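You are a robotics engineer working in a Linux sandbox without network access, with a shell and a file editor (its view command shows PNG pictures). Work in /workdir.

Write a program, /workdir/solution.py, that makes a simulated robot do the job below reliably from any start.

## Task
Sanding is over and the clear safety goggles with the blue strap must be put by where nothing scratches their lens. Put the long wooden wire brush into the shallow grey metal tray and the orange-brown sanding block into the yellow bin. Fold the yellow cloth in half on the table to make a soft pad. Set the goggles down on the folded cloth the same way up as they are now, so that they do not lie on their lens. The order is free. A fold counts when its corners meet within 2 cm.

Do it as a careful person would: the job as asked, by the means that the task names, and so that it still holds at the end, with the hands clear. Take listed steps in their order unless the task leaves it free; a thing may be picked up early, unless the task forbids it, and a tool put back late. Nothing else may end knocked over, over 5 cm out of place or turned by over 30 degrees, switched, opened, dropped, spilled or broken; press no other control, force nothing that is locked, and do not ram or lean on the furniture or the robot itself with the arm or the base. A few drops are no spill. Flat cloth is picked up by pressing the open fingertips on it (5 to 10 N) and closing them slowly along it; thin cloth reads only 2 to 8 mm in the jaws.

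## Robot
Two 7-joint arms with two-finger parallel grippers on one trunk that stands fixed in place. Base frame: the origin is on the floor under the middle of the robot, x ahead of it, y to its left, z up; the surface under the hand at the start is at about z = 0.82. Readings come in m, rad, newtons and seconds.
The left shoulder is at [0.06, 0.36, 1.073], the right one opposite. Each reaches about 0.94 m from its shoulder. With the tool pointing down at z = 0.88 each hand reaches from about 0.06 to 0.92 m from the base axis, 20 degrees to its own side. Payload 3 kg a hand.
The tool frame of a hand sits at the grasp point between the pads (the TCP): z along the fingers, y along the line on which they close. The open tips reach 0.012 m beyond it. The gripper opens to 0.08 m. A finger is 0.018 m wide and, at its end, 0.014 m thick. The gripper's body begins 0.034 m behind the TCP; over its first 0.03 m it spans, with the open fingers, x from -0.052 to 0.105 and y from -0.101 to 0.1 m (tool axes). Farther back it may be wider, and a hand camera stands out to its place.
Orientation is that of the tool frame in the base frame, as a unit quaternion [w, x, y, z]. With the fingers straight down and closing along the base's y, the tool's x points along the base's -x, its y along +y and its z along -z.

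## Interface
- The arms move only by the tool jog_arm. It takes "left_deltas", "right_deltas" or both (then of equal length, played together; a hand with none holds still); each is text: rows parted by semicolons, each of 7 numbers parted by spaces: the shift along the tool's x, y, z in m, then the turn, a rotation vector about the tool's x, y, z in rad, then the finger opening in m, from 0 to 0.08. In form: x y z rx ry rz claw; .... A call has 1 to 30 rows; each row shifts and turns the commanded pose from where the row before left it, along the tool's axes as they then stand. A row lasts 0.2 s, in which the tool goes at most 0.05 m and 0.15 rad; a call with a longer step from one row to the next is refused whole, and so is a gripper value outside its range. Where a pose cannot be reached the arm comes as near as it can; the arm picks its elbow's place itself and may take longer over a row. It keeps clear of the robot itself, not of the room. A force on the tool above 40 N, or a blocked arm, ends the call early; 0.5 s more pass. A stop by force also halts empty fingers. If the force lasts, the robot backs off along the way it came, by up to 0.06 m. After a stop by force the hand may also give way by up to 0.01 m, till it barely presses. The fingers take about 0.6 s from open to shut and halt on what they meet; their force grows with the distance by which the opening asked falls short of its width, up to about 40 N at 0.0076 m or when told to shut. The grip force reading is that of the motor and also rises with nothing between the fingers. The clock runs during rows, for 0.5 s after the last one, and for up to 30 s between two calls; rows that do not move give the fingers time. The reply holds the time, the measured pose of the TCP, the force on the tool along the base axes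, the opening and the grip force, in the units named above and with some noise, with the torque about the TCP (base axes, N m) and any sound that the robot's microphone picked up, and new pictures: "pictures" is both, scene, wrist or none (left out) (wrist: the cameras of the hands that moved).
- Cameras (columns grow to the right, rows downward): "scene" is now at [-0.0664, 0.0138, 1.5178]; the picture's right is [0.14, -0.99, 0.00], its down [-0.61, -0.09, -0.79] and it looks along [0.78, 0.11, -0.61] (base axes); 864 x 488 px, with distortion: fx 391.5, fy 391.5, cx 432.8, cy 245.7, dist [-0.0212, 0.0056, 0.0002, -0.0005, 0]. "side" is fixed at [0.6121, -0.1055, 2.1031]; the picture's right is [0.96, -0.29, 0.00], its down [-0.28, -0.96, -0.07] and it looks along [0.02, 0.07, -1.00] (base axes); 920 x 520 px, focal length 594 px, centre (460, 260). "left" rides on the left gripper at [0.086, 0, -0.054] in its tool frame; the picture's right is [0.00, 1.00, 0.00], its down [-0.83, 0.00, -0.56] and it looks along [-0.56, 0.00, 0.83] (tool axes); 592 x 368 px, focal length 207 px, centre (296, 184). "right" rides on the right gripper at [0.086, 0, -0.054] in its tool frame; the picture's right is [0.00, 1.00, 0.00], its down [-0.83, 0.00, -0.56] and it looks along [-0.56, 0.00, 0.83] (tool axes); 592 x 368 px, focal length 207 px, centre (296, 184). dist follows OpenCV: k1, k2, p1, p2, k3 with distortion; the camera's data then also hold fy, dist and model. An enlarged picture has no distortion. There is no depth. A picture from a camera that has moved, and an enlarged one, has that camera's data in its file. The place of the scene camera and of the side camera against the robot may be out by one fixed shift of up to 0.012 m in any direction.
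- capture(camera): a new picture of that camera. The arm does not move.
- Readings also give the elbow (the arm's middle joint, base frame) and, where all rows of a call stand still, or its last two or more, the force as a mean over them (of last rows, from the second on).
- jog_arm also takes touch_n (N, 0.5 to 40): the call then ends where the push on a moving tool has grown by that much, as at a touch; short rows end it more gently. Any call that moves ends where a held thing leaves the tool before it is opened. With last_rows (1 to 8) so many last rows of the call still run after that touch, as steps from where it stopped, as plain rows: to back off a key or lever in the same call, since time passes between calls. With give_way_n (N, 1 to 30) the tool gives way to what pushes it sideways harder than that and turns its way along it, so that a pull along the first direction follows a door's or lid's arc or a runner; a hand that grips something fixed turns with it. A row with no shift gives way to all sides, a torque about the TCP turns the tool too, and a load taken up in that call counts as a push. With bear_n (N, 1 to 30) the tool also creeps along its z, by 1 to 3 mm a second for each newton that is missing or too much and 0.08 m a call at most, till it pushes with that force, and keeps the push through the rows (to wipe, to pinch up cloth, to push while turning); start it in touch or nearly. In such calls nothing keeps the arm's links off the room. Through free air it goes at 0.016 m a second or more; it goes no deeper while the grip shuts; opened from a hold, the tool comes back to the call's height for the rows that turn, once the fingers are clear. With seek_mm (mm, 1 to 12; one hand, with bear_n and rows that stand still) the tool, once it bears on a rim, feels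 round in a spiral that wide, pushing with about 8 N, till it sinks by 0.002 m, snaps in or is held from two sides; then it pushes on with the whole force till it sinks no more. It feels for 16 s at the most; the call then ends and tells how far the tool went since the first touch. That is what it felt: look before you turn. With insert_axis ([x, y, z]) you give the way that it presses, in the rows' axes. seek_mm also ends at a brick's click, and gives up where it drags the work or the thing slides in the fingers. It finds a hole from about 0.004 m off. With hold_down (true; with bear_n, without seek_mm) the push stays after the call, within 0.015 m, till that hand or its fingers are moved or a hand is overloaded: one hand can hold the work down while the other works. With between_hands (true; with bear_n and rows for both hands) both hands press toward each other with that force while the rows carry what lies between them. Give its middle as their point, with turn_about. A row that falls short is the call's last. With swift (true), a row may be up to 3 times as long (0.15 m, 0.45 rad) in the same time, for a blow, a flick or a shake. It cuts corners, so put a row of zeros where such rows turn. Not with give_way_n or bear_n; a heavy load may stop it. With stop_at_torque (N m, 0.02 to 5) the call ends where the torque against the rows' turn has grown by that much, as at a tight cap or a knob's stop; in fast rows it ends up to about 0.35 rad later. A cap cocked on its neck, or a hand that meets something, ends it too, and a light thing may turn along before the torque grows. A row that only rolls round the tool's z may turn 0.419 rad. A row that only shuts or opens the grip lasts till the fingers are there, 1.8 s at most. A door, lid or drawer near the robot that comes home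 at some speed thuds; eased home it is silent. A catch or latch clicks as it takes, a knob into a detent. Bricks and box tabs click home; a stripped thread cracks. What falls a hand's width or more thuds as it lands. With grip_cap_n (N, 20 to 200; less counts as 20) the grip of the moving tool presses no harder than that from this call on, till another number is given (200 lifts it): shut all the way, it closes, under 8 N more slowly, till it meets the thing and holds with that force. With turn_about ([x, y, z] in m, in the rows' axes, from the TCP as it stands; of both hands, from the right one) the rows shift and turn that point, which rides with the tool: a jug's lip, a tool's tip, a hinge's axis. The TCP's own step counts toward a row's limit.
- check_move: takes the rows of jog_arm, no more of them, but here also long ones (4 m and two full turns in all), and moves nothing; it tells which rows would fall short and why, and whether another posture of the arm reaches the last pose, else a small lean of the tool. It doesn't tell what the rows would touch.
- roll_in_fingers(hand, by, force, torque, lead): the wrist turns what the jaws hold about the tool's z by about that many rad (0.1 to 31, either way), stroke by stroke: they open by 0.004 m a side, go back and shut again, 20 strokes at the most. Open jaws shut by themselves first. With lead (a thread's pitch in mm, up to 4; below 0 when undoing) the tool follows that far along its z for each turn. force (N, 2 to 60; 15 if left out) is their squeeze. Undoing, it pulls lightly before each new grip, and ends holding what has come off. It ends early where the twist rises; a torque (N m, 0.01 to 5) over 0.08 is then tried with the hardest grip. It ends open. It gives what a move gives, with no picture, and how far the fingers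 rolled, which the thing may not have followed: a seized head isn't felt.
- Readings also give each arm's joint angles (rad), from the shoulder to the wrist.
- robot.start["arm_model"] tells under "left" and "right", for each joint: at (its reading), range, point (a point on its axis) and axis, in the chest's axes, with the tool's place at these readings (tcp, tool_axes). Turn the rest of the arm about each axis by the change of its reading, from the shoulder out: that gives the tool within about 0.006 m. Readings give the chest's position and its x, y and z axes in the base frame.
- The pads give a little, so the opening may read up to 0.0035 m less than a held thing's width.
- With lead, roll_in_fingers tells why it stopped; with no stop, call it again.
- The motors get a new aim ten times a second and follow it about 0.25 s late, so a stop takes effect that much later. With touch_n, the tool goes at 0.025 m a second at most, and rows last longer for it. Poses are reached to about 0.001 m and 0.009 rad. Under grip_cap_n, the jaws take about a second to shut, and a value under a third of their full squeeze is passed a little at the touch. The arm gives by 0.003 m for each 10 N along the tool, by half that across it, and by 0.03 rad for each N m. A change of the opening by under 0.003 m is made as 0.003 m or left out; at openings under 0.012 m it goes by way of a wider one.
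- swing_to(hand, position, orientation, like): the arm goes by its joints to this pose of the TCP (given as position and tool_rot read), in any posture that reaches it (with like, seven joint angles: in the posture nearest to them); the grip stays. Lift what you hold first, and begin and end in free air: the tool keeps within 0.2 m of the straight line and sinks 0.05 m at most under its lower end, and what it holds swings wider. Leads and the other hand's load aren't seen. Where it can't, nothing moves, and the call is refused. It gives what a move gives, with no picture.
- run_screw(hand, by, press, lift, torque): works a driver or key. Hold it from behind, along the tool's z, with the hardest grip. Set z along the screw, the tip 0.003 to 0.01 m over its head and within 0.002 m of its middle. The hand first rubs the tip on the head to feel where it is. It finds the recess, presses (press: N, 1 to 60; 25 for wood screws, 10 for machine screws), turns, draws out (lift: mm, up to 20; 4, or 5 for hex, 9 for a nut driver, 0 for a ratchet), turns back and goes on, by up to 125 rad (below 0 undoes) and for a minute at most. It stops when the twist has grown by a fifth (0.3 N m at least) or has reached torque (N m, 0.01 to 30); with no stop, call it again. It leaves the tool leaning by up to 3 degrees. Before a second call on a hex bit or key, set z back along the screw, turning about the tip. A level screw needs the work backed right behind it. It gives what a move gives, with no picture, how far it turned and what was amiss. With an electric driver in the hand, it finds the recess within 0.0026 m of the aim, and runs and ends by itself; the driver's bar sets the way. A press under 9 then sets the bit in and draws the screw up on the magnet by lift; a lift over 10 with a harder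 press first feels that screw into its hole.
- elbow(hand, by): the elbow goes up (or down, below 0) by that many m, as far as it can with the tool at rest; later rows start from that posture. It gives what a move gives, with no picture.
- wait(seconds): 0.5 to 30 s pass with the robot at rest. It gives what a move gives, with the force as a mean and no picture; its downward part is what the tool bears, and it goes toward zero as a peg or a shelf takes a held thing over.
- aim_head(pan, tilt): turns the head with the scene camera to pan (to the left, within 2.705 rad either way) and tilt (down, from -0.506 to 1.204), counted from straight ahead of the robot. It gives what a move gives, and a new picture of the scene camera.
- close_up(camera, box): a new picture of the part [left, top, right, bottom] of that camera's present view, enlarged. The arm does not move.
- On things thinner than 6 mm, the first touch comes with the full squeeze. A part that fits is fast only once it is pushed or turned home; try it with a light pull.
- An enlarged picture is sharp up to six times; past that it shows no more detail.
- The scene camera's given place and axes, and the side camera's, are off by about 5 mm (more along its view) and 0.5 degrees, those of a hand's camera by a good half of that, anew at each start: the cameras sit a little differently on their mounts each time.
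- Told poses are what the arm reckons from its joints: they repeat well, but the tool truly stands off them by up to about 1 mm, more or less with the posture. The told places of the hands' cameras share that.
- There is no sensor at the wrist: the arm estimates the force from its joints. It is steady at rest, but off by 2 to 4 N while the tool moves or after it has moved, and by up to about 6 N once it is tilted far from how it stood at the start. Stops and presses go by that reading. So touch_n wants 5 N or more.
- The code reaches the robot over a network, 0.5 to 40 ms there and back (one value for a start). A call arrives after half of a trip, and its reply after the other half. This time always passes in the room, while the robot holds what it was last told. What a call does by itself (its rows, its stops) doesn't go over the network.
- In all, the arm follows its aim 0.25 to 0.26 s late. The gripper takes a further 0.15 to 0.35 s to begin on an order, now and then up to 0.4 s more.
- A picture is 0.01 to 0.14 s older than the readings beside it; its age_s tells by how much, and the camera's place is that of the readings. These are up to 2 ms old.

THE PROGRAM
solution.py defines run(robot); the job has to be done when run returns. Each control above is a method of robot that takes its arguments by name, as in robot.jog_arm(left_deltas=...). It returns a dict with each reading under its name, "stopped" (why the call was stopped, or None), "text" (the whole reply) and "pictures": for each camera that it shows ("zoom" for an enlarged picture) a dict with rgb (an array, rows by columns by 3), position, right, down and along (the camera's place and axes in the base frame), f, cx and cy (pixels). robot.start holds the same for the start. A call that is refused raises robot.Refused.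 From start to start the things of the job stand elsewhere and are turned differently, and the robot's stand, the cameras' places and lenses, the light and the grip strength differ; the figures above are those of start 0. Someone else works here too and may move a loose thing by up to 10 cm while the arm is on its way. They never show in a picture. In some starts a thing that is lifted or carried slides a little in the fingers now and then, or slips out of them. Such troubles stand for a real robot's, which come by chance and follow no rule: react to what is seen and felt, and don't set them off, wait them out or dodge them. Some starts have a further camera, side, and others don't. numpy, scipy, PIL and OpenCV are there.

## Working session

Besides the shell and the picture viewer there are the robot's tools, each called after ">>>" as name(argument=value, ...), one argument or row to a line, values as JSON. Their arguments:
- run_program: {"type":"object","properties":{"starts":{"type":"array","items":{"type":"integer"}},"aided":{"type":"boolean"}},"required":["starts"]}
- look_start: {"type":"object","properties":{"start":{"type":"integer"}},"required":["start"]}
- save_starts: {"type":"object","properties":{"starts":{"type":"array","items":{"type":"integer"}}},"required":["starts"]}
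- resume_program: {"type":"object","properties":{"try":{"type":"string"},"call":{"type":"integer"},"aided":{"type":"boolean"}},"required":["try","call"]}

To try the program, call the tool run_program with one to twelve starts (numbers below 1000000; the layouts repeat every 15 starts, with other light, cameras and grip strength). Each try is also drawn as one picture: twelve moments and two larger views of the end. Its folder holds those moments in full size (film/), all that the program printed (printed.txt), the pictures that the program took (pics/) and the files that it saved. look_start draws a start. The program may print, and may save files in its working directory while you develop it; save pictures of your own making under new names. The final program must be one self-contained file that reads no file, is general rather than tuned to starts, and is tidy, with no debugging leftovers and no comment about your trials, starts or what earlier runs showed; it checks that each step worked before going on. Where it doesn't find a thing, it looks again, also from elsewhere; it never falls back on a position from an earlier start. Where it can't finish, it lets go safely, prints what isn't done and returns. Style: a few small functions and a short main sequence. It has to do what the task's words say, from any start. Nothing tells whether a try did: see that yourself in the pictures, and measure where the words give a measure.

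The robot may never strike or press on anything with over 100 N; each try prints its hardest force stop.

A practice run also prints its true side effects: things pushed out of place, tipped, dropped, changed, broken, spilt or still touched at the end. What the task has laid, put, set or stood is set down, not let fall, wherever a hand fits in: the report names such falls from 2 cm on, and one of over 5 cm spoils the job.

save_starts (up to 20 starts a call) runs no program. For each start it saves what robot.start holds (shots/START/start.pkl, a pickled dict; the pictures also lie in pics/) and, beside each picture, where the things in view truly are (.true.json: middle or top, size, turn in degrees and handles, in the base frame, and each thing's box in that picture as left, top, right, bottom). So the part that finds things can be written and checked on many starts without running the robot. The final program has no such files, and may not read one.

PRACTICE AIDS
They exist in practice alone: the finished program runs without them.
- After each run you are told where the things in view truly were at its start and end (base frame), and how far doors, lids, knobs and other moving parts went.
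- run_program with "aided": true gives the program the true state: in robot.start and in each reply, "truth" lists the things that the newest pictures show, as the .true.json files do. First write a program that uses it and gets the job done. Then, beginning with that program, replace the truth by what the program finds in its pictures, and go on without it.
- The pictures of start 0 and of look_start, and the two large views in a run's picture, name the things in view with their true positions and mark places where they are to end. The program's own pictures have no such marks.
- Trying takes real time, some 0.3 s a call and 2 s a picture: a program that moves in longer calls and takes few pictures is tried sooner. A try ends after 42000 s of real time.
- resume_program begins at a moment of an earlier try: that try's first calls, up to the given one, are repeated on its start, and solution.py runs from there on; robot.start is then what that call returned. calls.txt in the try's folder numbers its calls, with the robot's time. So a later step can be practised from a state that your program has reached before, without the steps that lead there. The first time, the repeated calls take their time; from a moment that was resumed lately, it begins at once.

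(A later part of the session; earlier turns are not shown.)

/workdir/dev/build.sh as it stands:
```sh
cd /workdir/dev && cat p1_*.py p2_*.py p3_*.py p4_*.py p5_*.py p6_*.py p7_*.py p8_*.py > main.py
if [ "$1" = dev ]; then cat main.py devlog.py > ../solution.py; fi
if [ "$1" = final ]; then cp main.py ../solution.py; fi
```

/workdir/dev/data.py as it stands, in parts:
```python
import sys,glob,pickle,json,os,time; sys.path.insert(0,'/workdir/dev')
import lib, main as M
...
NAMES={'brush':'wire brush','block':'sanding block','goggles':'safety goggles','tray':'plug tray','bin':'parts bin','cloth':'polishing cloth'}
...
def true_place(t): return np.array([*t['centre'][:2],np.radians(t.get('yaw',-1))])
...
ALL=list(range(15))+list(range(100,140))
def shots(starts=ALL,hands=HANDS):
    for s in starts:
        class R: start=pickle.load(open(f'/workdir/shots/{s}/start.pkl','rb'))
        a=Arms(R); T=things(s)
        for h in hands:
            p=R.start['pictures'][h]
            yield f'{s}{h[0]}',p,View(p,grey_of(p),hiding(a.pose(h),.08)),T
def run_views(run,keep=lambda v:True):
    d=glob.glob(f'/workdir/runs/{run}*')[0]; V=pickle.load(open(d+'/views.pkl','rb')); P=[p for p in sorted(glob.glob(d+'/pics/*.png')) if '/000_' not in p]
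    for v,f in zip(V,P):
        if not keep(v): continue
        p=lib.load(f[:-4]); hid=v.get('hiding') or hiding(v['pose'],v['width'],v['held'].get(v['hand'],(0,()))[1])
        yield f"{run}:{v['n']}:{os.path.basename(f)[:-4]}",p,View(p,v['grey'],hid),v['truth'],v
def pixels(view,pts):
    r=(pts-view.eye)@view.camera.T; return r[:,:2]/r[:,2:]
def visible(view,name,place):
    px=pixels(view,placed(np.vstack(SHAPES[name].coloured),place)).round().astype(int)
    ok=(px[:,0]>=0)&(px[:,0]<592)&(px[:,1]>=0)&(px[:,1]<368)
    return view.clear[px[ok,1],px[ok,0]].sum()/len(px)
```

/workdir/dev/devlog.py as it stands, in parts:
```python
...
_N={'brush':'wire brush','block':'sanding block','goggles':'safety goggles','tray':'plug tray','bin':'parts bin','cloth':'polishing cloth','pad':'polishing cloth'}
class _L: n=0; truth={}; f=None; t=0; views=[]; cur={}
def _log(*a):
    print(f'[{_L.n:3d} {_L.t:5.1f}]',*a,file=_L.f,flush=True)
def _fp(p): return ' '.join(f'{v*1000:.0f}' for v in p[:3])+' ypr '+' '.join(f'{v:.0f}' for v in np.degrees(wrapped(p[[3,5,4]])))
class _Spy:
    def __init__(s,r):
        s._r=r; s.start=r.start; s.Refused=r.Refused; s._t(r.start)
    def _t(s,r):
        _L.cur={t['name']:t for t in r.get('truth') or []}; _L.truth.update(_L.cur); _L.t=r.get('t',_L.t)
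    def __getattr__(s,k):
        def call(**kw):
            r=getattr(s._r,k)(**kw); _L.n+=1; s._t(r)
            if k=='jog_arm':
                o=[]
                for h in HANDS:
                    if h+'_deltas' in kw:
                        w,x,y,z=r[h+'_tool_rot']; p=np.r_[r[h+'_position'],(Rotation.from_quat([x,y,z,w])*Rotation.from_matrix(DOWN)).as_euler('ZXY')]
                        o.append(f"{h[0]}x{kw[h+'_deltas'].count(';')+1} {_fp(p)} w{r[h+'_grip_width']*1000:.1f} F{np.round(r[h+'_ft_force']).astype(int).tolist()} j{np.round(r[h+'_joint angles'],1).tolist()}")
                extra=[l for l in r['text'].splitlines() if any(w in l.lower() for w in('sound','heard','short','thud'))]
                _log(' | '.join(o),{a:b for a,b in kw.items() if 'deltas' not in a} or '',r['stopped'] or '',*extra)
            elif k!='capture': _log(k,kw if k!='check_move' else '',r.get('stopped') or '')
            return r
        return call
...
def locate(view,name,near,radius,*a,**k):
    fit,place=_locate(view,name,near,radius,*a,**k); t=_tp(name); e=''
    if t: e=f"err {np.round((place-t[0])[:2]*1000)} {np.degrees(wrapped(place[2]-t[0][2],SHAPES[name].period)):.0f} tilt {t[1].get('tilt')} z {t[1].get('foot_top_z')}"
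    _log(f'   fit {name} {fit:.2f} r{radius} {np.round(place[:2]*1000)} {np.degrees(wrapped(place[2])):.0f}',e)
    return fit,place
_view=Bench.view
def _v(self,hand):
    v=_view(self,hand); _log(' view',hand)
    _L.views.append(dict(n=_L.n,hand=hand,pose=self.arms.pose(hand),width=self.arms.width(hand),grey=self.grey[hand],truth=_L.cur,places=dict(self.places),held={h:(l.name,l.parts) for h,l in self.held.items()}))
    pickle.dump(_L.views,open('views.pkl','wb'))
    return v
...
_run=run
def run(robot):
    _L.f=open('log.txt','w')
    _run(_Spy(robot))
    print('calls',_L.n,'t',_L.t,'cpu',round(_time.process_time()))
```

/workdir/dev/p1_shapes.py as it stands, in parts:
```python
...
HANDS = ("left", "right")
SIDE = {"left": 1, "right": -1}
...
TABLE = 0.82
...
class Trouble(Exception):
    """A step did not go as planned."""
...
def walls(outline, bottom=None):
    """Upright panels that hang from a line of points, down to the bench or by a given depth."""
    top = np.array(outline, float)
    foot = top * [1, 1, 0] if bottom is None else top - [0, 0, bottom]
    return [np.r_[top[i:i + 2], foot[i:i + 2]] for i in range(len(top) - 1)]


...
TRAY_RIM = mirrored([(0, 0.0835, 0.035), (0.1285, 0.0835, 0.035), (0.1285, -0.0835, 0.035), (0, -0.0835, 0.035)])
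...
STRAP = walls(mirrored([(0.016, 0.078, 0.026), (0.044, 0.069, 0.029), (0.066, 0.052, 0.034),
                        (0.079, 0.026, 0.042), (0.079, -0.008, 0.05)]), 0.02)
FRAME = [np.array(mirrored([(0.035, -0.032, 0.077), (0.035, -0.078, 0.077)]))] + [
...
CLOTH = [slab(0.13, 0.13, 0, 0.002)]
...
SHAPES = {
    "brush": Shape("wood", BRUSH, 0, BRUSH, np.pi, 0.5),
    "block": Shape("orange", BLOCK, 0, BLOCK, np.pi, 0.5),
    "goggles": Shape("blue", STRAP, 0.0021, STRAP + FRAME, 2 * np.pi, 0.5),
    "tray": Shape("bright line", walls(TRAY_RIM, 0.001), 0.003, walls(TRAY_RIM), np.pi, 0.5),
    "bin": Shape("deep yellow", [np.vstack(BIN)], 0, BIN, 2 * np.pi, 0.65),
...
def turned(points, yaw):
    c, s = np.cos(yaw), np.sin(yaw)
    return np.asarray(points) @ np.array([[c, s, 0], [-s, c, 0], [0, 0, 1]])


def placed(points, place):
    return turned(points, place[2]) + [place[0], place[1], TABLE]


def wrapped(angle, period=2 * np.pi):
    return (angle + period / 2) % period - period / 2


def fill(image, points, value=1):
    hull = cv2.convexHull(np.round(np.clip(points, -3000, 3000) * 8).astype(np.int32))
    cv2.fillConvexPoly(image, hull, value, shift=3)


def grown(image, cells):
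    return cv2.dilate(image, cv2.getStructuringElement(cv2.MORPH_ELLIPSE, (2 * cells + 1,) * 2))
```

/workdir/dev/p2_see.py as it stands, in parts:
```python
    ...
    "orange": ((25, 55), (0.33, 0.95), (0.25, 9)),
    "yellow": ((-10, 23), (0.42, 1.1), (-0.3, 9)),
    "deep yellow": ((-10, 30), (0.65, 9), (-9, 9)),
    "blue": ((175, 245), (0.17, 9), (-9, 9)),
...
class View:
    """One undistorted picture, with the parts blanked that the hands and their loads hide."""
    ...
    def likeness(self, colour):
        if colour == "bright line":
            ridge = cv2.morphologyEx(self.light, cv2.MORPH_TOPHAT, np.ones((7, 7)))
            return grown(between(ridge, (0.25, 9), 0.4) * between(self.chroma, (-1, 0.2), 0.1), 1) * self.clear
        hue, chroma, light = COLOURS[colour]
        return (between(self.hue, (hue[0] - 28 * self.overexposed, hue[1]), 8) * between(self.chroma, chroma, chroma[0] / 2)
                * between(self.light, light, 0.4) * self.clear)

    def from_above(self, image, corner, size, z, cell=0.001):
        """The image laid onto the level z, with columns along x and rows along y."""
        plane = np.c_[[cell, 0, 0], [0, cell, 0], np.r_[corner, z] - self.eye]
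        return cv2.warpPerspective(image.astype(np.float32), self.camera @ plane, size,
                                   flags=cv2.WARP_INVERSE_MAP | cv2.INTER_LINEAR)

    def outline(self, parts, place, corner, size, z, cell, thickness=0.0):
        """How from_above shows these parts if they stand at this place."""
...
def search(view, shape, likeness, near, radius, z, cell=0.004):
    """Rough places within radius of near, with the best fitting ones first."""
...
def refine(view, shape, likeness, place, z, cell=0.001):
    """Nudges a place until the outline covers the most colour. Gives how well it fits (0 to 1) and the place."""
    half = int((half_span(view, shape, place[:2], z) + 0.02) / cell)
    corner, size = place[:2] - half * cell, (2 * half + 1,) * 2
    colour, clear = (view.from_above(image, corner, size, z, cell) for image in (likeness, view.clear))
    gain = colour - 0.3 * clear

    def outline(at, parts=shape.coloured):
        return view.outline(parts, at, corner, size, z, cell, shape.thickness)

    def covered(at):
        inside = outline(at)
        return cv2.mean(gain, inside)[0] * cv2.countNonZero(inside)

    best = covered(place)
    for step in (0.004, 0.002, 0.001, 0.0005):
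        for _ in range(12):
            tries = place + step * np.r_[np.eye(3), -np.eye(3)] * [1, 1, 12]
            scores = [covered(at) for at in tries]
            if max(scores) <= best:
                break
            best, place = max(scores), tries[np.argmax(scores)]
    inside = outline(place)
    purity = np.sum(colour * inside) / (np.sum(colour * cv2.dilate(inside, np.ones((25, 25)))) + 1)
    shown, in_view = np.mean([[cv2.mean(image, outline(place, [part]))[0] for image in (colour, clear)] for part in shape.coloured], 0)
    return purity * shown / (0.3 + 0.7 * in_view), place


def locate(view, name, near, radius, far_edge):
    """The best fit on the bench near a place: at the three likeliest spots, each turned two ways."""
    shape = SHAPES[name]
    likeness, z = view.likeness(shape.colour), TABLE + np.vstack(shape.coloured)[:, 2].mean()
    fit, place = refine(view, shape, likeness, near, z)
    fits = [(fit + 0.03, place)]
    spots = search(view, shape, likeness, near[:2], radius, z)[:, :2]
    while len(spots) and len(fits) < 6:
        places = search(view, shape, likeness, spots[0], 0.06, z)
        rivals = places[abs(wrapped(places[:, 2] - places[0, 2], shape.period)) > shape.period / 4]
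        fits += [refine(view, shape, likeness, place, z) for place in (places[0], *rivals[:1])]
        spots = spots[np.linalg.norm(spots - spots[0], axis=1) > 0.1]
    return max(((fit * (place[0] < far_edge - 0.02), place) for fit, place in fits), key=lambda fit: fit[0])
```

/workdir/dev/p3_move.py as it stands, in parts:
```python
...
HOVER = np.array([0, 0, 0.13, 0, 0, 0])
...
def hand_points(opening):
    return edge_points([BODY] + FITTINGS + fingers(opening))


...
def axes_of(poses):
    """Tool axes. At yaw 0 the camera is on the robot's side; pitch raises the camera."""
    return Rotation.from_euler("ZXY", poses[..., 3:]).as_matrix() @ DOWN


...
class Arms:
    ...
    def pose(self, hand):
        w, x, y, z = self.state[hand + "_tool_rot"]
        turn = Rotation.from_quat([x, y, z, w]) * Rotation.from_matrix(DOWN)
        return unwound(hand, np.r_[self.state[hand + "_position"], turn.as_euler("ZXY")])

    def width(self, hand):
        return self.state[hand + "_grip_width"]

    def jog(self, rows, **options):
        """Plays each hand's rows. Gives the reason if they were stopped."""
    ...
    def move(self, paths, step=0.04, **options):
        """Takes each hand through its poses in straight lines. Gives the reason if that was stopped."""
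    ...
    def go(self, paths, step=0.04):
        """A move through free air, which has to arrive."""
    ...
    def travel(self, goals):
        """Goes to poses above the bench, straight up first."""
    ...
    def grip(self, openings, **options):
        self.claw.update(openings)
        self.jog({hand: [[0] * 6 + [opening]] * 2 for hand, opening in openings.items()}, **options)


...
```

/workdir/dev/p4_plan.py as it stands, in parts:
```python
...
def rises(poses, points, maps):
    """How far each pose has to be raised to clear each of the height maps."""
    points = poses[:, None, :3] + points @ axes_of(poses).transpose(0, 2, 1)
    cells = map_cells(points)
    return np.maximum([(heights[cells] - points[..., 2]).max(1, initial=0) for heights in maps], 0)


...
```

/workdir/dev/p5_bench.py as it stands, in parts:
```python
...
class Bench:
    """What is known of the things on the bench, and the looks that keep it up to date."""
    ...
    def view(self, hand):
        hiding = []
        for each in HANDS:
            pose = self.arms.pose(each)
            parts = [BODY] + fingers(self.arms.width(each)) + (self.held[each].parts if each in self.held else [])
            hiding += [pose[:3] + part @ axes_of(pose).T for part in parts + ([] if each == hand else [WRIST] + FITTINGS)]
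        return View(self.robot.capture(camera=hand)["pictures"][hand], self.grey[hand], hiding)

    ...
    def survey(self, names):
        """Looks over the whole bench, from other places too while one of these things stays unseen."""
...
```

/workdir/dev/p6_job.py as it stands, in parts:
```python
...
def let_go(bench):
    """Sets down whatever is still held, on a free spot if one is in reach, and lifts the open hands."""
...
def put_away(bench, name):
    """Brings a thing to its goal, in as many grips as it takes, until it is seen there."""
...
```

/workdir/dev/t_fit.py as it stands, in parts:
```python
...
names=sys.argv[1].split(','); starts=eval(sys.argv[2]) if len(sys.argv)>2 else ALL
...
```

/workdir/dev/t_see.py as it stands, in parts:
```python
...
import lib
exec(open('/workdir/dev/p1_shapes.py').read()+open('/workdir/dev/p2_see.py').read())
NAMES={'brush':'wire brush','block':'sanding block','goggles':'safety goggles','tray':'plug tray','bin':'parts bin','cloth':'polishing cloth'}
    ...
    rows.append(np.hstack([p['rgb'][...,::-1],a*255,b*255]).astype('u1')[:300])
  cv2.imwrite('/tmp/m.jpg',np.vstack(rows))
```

```bash
cd /workdir && cat > /tmp/ov.py <<'E'
import sys; sys.path.insert(0,'/workdir/dev')
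from data import *
name,want=sys.argv[1],sys.argv[2].split(','); sh=SHAPES[name]; out=[]
for tag,p,v,T in shots(sorted({int(w[:-1]) for w in want})):
    if tag not in want: continue
    tp=true_place(T[NAMES[name]]); fit,pl=locate(v,name,tp,0.05,2); z=TABLE+np.vstack(sh.coloured)[:,2].mean()
    c=pl[:2]-[0.12,0.16]; size=(240,320)
    L=v.from_above(v.likeness(sh.colour),c,size,z); O=v.outline(sh.coloured,pl,c,size,z,0.001,sh.thickness)
    im=np.dstack([L*255,L*255,O*200]).astype('u1'); im=cv2.resize(im,None,fx=1.5,fy=1.5); cv2.putText(im,f'{tag} {fit:.2f} h{v.eye[2]-TABLE:.2f}',(2,14),0,0.5,(255,255,255)); out.append(im)
cv2.imwrite('/tmp/m.jpg',np.hstack(out))
E
python3 /tmp/ov.py tray 0r,1r,3r,101r,114r
```

```text
(no output)
```

View /tmp/m.jpg

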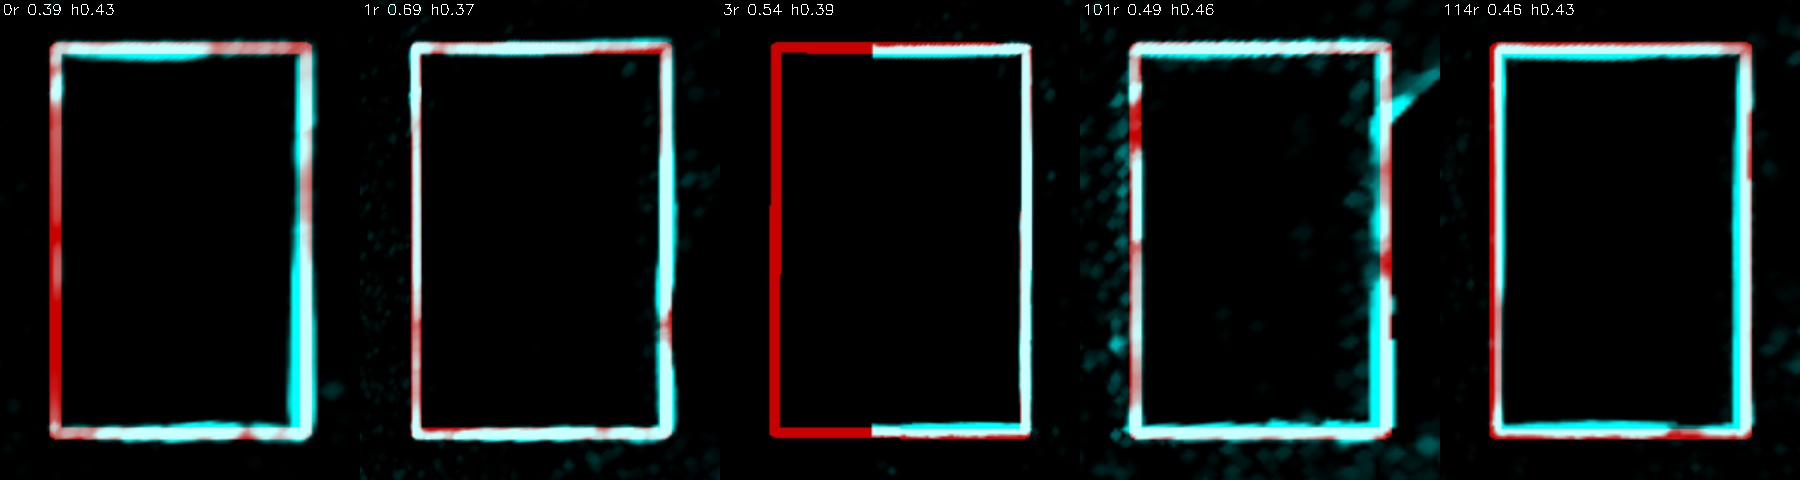

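```bash
cd /workdir && cat > dev/sub.py <<'E'
def sub(f,*pairs):
    f='/workdir/dev/'+f; s=open(f).read()
    for a,b in zip(pairs[::2],pairs[1::2]):
        assert a in s,(f,a); s=s.replace(a,b)
    open(f,'w').write(s)
E
cd dev && python3 - <<'E'
from sub import sub
sub('p2_see.py','''    inside = outline(place)
    purity = np.sum(colour * inside) / (np.sum(colour * cv2.dilate(inside, np.ones((25, 25)))) + 1)
''','''    purity = np.sum(colour * grown(outline(place), 4)) / (np.sum(colour * grown(outline(place), 18)) + 1)
''')
E
cat > p7_cloth.py <<'E'


# ---------------------------------------------------------------- folding

# The way of the pinched middle line as (forward, up): lifted till both halves hang, then laid down as it is drawn away.
LIFT = np.array([(0, 0.145), (-0.11, 0.145)])
LAY_DOWN = np.array([(-0.09, 0.125), (-0.03, 0.104), (0.03, 0.064), (0.075, 0.03), (0.09, 0.024)])
PINCH, PINCHED = 0.06, (0.0012, 0.0068)


def cloth_corners(view, place, side):
    """The far and the near corner on one side of the cloth."""
    corner, size = place[:2] - 0.22, (440, 440)
    yellow = cv2.morphologyEx(np.uint8(view.from_above(view.likeness("yellow"), corner, size, TABLE + 0.001) > 0.4), cv2.MORPH_OPEN, np.ones((3, 3)))
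    points = corner + 0.001 * np.argwhere(yellow & view.outline(CLOTH, place, corner, size, TABLE, 0.001, 0.02))[:, ::-1]
    if not len(points):
        raise Trouble("the cloth is not seen from above")
    ways = turned([(1, side, 0), (-1, side, 0)], wrapped(place[2], np.pi / 2))[:, :2]
    return points[np.argmax(points @ ways.T, axis=0)]


def pinch_poses(middles, inset):
    """Poses for pinching a little inside the middles of the two side edges, with the cameras outward."""
    across = (middles["left"] - middles["right"]) / np.linalg.norm(middles["left"] - middles["right"])
    yaw = np.arctan2(across[1], across[0]) - np.pi / 2
    return {hand: np.r_[middles[hand] - SIDE[hand] * inset[hand] * across, TABLE + 0.001, yaw - SIDE[hand] * np.pi / 2, 0, 0] for hand in HANDS}


def along(poses, way):
    """Both hands' paths for a way of (forward, up) points."""
    yaw = poses["left"][3] + np.pi / 2
    return {hand: pose + np.array([[ahead * np.cos(yaw), ahead * np.sin(yaw), up, 0, 0, 0] for ahead, up in way]) for hand, pose in poses.items()}


def plan_fold(bench, middles):
    """The pinching poses and the way to lay the cloth down that keep the hands off its neighbours."""
    maps, points = bench.maps([0.008]), hand_points(PINCH)
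    for left, right, shift in sorted(itertools.product((0, 0.015, 0.03, 0.045), (0, 0.015, 0.03), (0, -0.03, 0.03, -0.06, -0.09)),
                                     key=lambda option: 4 * option[0] + 4 * option[1] + abs(option[2])):
        poses, lay_down = pinch_poses(middles, {"left": 0.025 + left, "right": 0.025 + right}), LAY_DOWN + [shift, 0]
        if left + right < 0.05 and all(rises(path, points, maps).max() < 0.003 for path in along(poses, [(0, 0.013), *lay_down]).values()):
            return poses, lay_down
    raise Trouble("something stands too near the cloth")


def hover_over_cloth(bench):
    """Hovers over both side edges of the cloth and gives their middles."""
    place = bench.places["cloth"]
    rough = {hand: placed([0, 0.13 * SIDE[hand], 0], [*place[:2], wrapped(place[2], np.pi / 2)])[:2] for hand in HANDS}
    hover = {hand: pose + HOVER * 1.2 for hand, pose in pinch_poses(rough, dict.fromkeys(HANDS, 0.025)).items()}
    bench.arms.claw.update(dict.fromkeys(HANDS, PINCH))
    bench.arms.travel(hover)
    corners = {hand: cloth_corners(bench.view(hand), place, SIDE[hand]) for hand in HANDS}
    if any(np.linalg.norm(corners[hand].mean(0) - rough[hand]) > 0.018 for hand in HANDS):
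        raise Trouble("the cloth is not where it was")
    return {hand: corners[hand].mean(0) for hand in HANDS}


def stroke(arms, start, end):
    """Moves the fingers of both hands slowly along the cloth while they press on it."""
    rows = [[0, 0, 0, 0, 0, 0.003 * (-1) ** row, opening] for row, opening in enumerate(np.linspace(start, end, 11)[1:])]
    arms.jog(dict.fromkeys(HANDS, rows + [[0] * 6 + [end]]), bear_n=8, grip_cap_n=200)
    arms.claw.update(dict.fromkeys(HANDS, end))


def pinched(arms):
    return all(PINCHED[0] < arms.width(hand) < PINCHED[1] for hand in HANDS)


def pinch(bench, poses):
    """Pinches the middle line, and checks that each hand has as much cloth before it as behind it."""
    arms = bench.arms
    arms.go(along(poses, [(0, 0.15), (0, 0.09)]))
    arms.move(along(poses, [(0, 0.016)]), 0.005, touch_n=8)
    if any(arms.pose(hand)[2] > TABLE + 0.021 for hand in HANDS):
        raise Trouble("a hand met something on its way down to the cloth")
    arms.jog(dict.fromkeys(HANDS, [[0] * 6 + [PINCH]] * 5), bear_n=8)
    stroke(arms, PINCH, 0)
    ends = [(cloth_corners(bench.view(hand), bench.places["cloth"], SIDE[hand]) - arms.pose(hand)[:2]) @ axes_of(poses[hand])[:2, 1] for hand in HANDS]
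    if not pinched(arms) or np.abs(np.sum(ends, axis=1)).max() > 0.014:
        stroke(arms, 0, PINCH)
        raise Trouble("the pinch was uneven")


def fold(bench):
    arms = bench.arms
    for attempt in range(4):
        try:
            bench.survey(["cloth"])
            poses, lay_down = plan_fold(bench, hover_over_cloth(bench))
            pinch(bench, poses)
            arms.go(along(poses, LIFT + [(0, 0), (lay_down[0, 0] - LAY_DOWN[0, 0], 0)]), 0.015)
            arms.jog(dict.fromkeys(HANDS, [[0] * 7] * 2))
            arms.go(along(poses, lay_down), 0.012)
            arms.grip(dict.fromkeys(HANDS, 0.05))
            arms.go(along(poses, [(lay_down[-1, 0], 0.16)]), 0.03)
            break
        except Trouble as trouble:
            print(f"cloth: {trouble}")
            let_go(bench)
    else:
        raise Trouble("the cloth could not be pinched")
    bench.names[0] = "pad"
    del bench.places["cloth"]
    bench.survey(["pad"])
E
cat > p8_main.py <<'E'


def run(robot):
    bench = Bench(robot)
    steps = [("finding the things", lambda: bench.survey(bench.names)),
             ("block into the bin", lambda: put_away(bench, "block")),
             ("brush into the tray", lambda: put_away(bench, "brush")),
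             ("folding the cloth", lambda: fold(bench)),
             ("goggles onto the cloth", lambda: put_away(bench, "goggles")),
             ("looking it over", lambda: bench.survey(["brush", "tray", "goggles", "pad", "bin"]))]
    for label, step in steps:
        try:
            step()
        except Trouble as trouble:
            print(f"Not done: {label} ({trouble})")
            let_go(bench)
E
python3 - <<'E'
from sub import sub
sub('devlog.py',
"""        _L.cur={t['name']:t for t in r.get('truth') or []}; _L.truth.update(_L.cur); _L.t=r.get('t',_L.t)
""","""        _L.cur={t['name']:t for t in r.get('truth') or []}; _L.t=r.get('t',_L.t); held=[_N[l.name] for l in _L.bench.held.values()] if _L.bench else []
        for k,t in _L.cur.items():
            o=_L.truth.get(k)
            if o and 'centre' in t and k not in held and k!='wheel weight' and k!='car sponge' and np.linalg.norm(np.subtract(t['centre'],o['centre']))>0.012: _log('  ** MOVED',k,o['centre'],'->',t['centre'],t.get('yaw'),t.get('tilt'))
        _L.truth.update(_L.cur)
""","views=[]; cur={}","views=[]; cur={}; bench=None",
"""        def call(**kw):
""","""        def call(**kw):
            if _L.n>BUDGET: raise _Over()
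""","class _Spy:","class _Over(Exception): pass\nBUDGET=190\nclass _Spy:",
"""    v=_view(self,hand); _log(' view',hand)
""","""    v=_view(self,hand); _L.bench=self; _log(' view',hand,*[f"HELD {l.name} {_inhand(self,h)}" for h,l in self.held.items()])
""",
"grey=self.grey[hand],","grey=self.grey[hand],hiding=_L.hiding,",
"_view=Bench.view","""_vi=View.__init__
def _vinit(s,p,g,h=()): _L.hiding=h; _vi(s,p,g,h)
View.__init__=_vinit
def _inhand(b,h):
    t=_L.cur.get(_N[b.held[h].name])
    if not t: return '?'
    p=b.arms.pose(h); return f"at {np.round((np.array(t['centre'])-p[:3])@axes_of(p*[1,1,1,1,0,0])*1000)} yaw {np.degrees(wrapped(np.radians(t['yaw'])-p[3],np.pi)):.0f} tilt {t['tilt']}"
_grip=Arms.grip
def _g(s,o,**k):
    if list(o.values())==[0]: _L.bench.view(list(o)[0]); _log(' (bottom view)')
    return _grip(s,o,**k)
Arms.grip=_g
_cc=cloth_corners
def cloth_corners(v,p,side):
    c=_cc(v,p,side); t=_L.cur.get('polishing cloth')
    if t: C=np.array(t['own_corners'])[:,:2]; _log('   corners',np.round(c*1000).tolist(),'err',[np.round((x-C[np.argmin(np.linalg.norm(C-x,axis=1))])*1000).tolist() for x in c])
    return c
_view=Bench.view""",
"""    _run(_Spy(robot))
""","""    try: _run(_Spy(robot))
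    except _Over: print('OVER BUDGET')
""",
"    _log(f'   fit {name}","    if fit>0.3: _log(f'   fit {name}",
"""r['stopped'] or '',*extra)""","""(r['stopped'] or '')[:90],*extra)""")
E
sh build.sh dev; cd ..; python3 dev/t_fit.py tray,goggles,bin 'ALL[:35]'
```

```text
== tray good 35 fit pct [0.43 0.52 0.67 0.75 0.83] err95 [5. 5. 0.] time 0.75
  worst false 102l:0.50(-2,36,0)v0.0 117l:0.49(-46,71,-90)v0.0 109l:0.44(-45,90,90)v0.0 115l:0.34(-78,286,0)v0.0 8l:0.34(-47,50,-90)v0.0 110l:0.23(314,778,-90)v0.0 104l:0.22(220,608,-90)v0.0
  missed
== goggles good 33 fit pct [0.6  0.68 0.72 0.78 0.89] err95 [6.7 6.4 3.8] time 1.08
  worst false 5r:0.60(53,-1034,116)v0.0 108r:0.59(-28,-1038,127)v0.0 4r:0.58(46,-1063,41)v0.0 110r:0.57(46,-1018,109)v0.0 114r:0.57(-124,-982,90)v0.0 100r:0.56(-67,-1074,72)v0.0 8r:0.55(-134,-1027,78)v0.0
  missed 110l:0.53(387,160,82)v1.0
== bin good 29 fit pct [0.82 0.83 0.87 0.9  0.96] err95 [ 8.  11.8  1.5] time 1.55
  worst false 110r:0.88(-20,11,1)v0.9 5r:0.86(-1,-1,180)v0.8 116r:0.78(-20,7,-2)v1.0 118r:0.77(-349,368,13)v0.5 0r:0.75(-318,384,-116)v0.8 11r:0.75(-338,338,89)v0.6 113l:0.74(-302,464,-94)v0.0
  missed 0r:0.75(-318,384,-116)v0.8 5r:0.86(-1,-1,180)v0.8 110r:0.88(-20,11,1)v0.9 116r:0.78(-20,7,-2)v1.0
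```

```bash
cd /workdir/dev && python3 - <<'E'
from sub import sub
sub('p2_see.py','''    shown, in_view = np.mean([[cv2.mean(image, outline(place, [part]))[0] for image in (colour, clear)] for part in shape.coloured], 0)
    return purity * shown / (0.3 + 0.7 * in_view), place
''','''    shown = [cv2.mean(colour + 0.25 * (1 - clear), outline(place, [part]))[0] for part in shape.coloured]
    return purity * np.mean(np.sqrt(np.abs(shown))) ** 2, place
''')
E
sh build.sh dev; cd ..; python3 dev/t_fit.py tray,goggles 'ALL[:35]'; python3 /tmp/ov.py goggles 110l,4l,109l,0l,6l; cat > /tmp/c4.py <<'E'
import sys; sys.path.insert(0,'/workdir/dev')
from data import *
R={'cloth':[],'bin':[]}
def it():
    yield from shots(ALL[:40])
    for x in run_views('012_start19',lambda v:v['n'] in (3,12,19,25,189,188,35)): yield x[:4]
for tag,p,v,T in it():
    for n in R:
        if NAMES[n] not in T: continue
        pl=true_place(T[NAMES[n]]); m=np.zeros(v.hue.shape,'u1'); 
        if visible(v,n,pl)<0.4: continue
        fill(m,pixels(v,placed(np.vstack(SHAPES[n].coloured),pl))); m=(cv2.erode(m,np.ones((5,5)))>0)&(v.clear>0.5)
        if m.sum()>50: R[n].append([*np.percentile(v.chroma[m],[20,50,80]),np.median(v.hue[m])])
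for n in R: print(n,'\n',np.percentile(R[n],[0,5,50,95,100],axis=0).round(2))
E
python3 /tmp/c4.py
```

```text
== tray good 35 fit pct [0.42 0.44 0.65 0.74 0.82] err95 [5. 5. 0.] time 0.74
  worst false 102l:0.41(-2,36,0)v0.0 117l:0.40(-46,71,-90)v0.0 109l:0.36(-45,90,90)v0.0 8l:0.26(-1,33,0)v0.0 115l:0.23(-78,286,0)v0.0 110l:0.20(271,823,0)v0.0 9l:0.19(267,772,-90)v0.0
  missed
== goggles good 33 fit pct [0.56 0.65 0.7  0.77 0.88] err95 [6.7 6.4 3.8] time 1.08
  worst false 108r:0.49(-28,-1038,127)v0.0 110r:0.48(46,-1018,109)v0.0 5r:0.47(53,-1034,116)v0.0 114r:0.46(-124,-982,90)v0.0 4r:0.45(46,-1063,41)v0.0 12r:0.45(-59,-1005,114)v0.0 100r:0.44(-67,-1074,72)v0.0
  missed 110l:0.43(387,160,82)v1.0
cloth 
 [[ 0.67  0.7   0.72  9.69]
 [ 0.68  0.72  0.74 10.53]
 [ 0.71  0.74  0.76 11.38]
 [ 0.74  0.77  0.79 12.14]
 [ 0.75  0.78  0.8  12.36]]
bin 
 [[ 0.2   1.2   1.3   6.66]
 [ 0.8   1.26  1.33  8.09]
 [ 1.18  1.36  1.52 10.78]
 [ 1.34  1.46  1.65 12.86]
 [ 1.36  1.47  1.71 13.23]]
```

View /tmp/m.jpg

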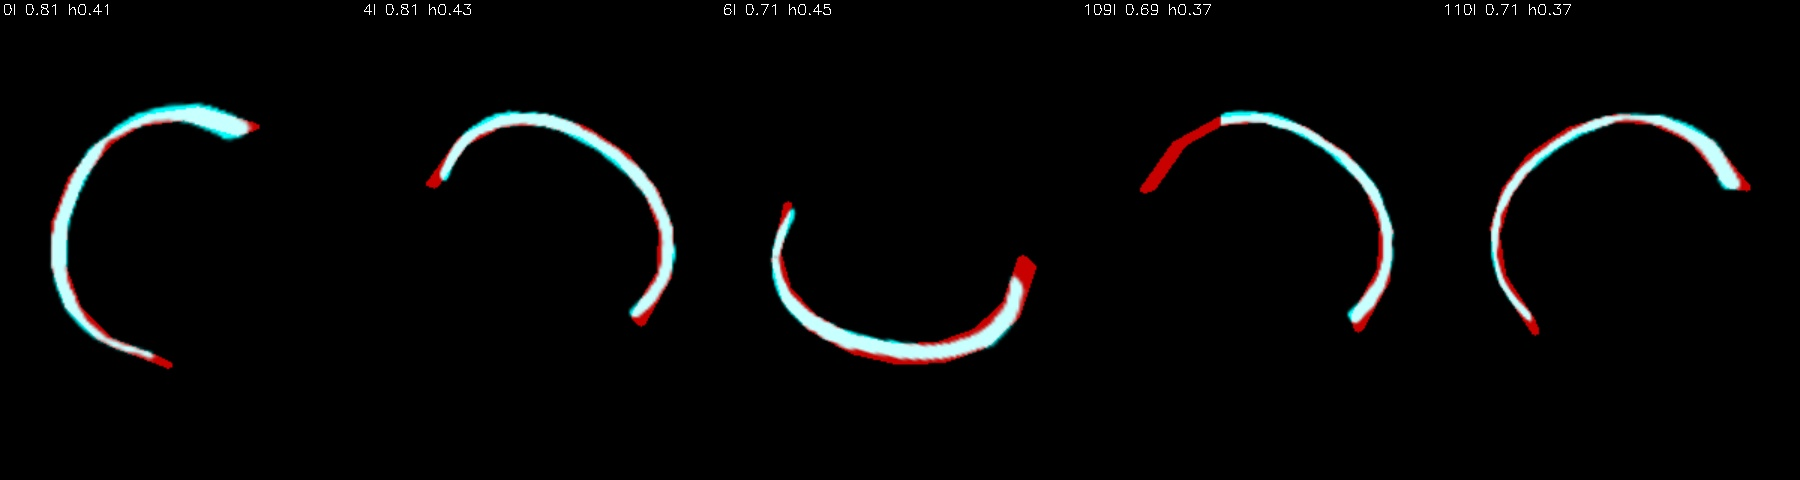

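```bash
cd /workdir/dev && python3 - <<'E'
from sub import sub
sub('p2_see.py','(0.42, 1.1)','(0.42, 1.0)','(0.65, 9)','(0.92, 9)','chroma, chroma[0] / 2)','chroma, min(chroma[0] / 2, 0.2))',
'''    spots = search(view, shape, likeness, near[:2], radius, z)[:, :2]
    while len(spots) and len(fits) < 6:''','''    spots = search(view, shape, likeness, near[:2], radius, z)[:, :2]
    spots = spots[spots[:, 0] < far_edge]
    while len(spots) and len(fits) < 25 * radius:''',
'at the three likeliest spots','at the likeliest spots','[:500]','[:1500]')
sub('p1_shapes.py','(0.079, -0.008, 0.05)','(0.079, -0.002, 0.0485)','2 * np.pi, 0.5)','2 * np.pi, 0.53)','walls(TRAY_RIM), np.pi, 0.5)','walls(TRAY_RIM), np.pi, 0.45)')
E
sh build.sh dev; cd ..; python3 dev/t_fit.py goggles,bin 'ALL[:35]'
```

```text
== goggles good 35 fit pct [0.58 0.66 0.72 0.79 0.91] err95 [6.7 6.7 2.1] time 1.37
  worst false 108r:0.49(-28,-1039,131)v0.0 110r:0.49(46,-1020,113)v0.0 5r:0.48(53,-1036,121)v0.0 114r:0.46(-124,-984,93)v0.0 100r:0.46(-65,-1078,80)v0.0 12r:0.46(-58,-1010,122)v0.0 4r:0.46(47,-1066,47)v0.0
  missed
== bin good 25 fit pct [0.69 0.71 0.76 0.79 0.89] err95 [ 9.1 13.2  4.3] time 2.03
  worst false 3r:0.89(42,13,176)v1.0 107r:0.87(40,-33,-180)v1.0 2r:0.86(29,-34,180)v1.0 12r:0.85(39,-23,177)v1.0 117r:0.84(33,-19,174)v1.0 110r:0.82(-1,11,-180)v0.9 5r:0.79(-29,-31,89)v0.8
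  missed 0r:0.54(-6,4,-174)v0.8 2r:0.86(29,-34,180)v1.0 3r:0.89(42,13,176)v1.0 5r:0.79(-29,-31,89)v0.8 8r:0.73(20,-5,-73)v1.0 12r:0.85(39,-23,177)v1.0 107r:0.87(40,-33,-180)v1.0 110r:0.82(-1,11,-180)v0.9 116r:0.67(-25,5,-2)v1.0 117r:0.84(33,-19,174)v1.0
```

>>> run_program(
  starts=[28],
  aided=true,
)

```text
start 28: the program ran to its end; ended at 266 s after 114 calls; force stops 0; side effects: none; picture: runs/013_start28/film.png
truly, at the start (base frame, m): wire brush middle [0.868, 0.239, 0.839], turned -14.0 degrees; silver plug tray top [0.5, -0.394, 0.824], turned 90.0 degrees; sanding block middle [0.908, -0.081, 0.837], turned -57.0 degrees; parts bin middle [0.88, -0.427, 0.87], turned 75.0 degrees; polishing cloth middle [0.549, -0.018, 0.821], its own corners [[0.682, -0.155, 0.821], [0.686, 0.106, 0.821], [0.423, 0.113, 0.821], [0.419, -0.148, 0.821]], 100% lying open; body repair table top top [0.66, -0.25, 0.82], turned 90.0 degrees; safety goggles middle [0.556, 0.281, 0.857], turned 139.0 degrees
truly, at the end (base frame, m): wire brush middle [0.502, -0.399, 0.843], turned -66.0 degrees; silver plug tray top [0.5, -0.394, 0.824], turned 90.0 degrees; sanding block middle [0.889, -0.434, 0.846], turned 70.0 degrees; parts bin middle [0.876, -0.426, 0.87], turned 75.0 degrees; polishing cloth middle [0.605, -0.018, 0.823], its own corners [[0.542, -0.148, 0.821], [0.557, 0.112, 0.821], [0.548, 0.111, 0.821], [0.543, -0.148, 0.823]], 53% lying open; body repair table top top [0.66, -0.25, 0.82], turned 90.0 degrees; safety goggles middle [0.592, -0.019, 0.859], turned -177.0 degrees; plug tray middle [0.5, -0.394, 0.837], turned 90.0 degrees
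goggles: stopped in row 4 (left hand): the held thing left the tool; the commanded pose is now the measured one
calls 114 t 266.4 cpu 47
```

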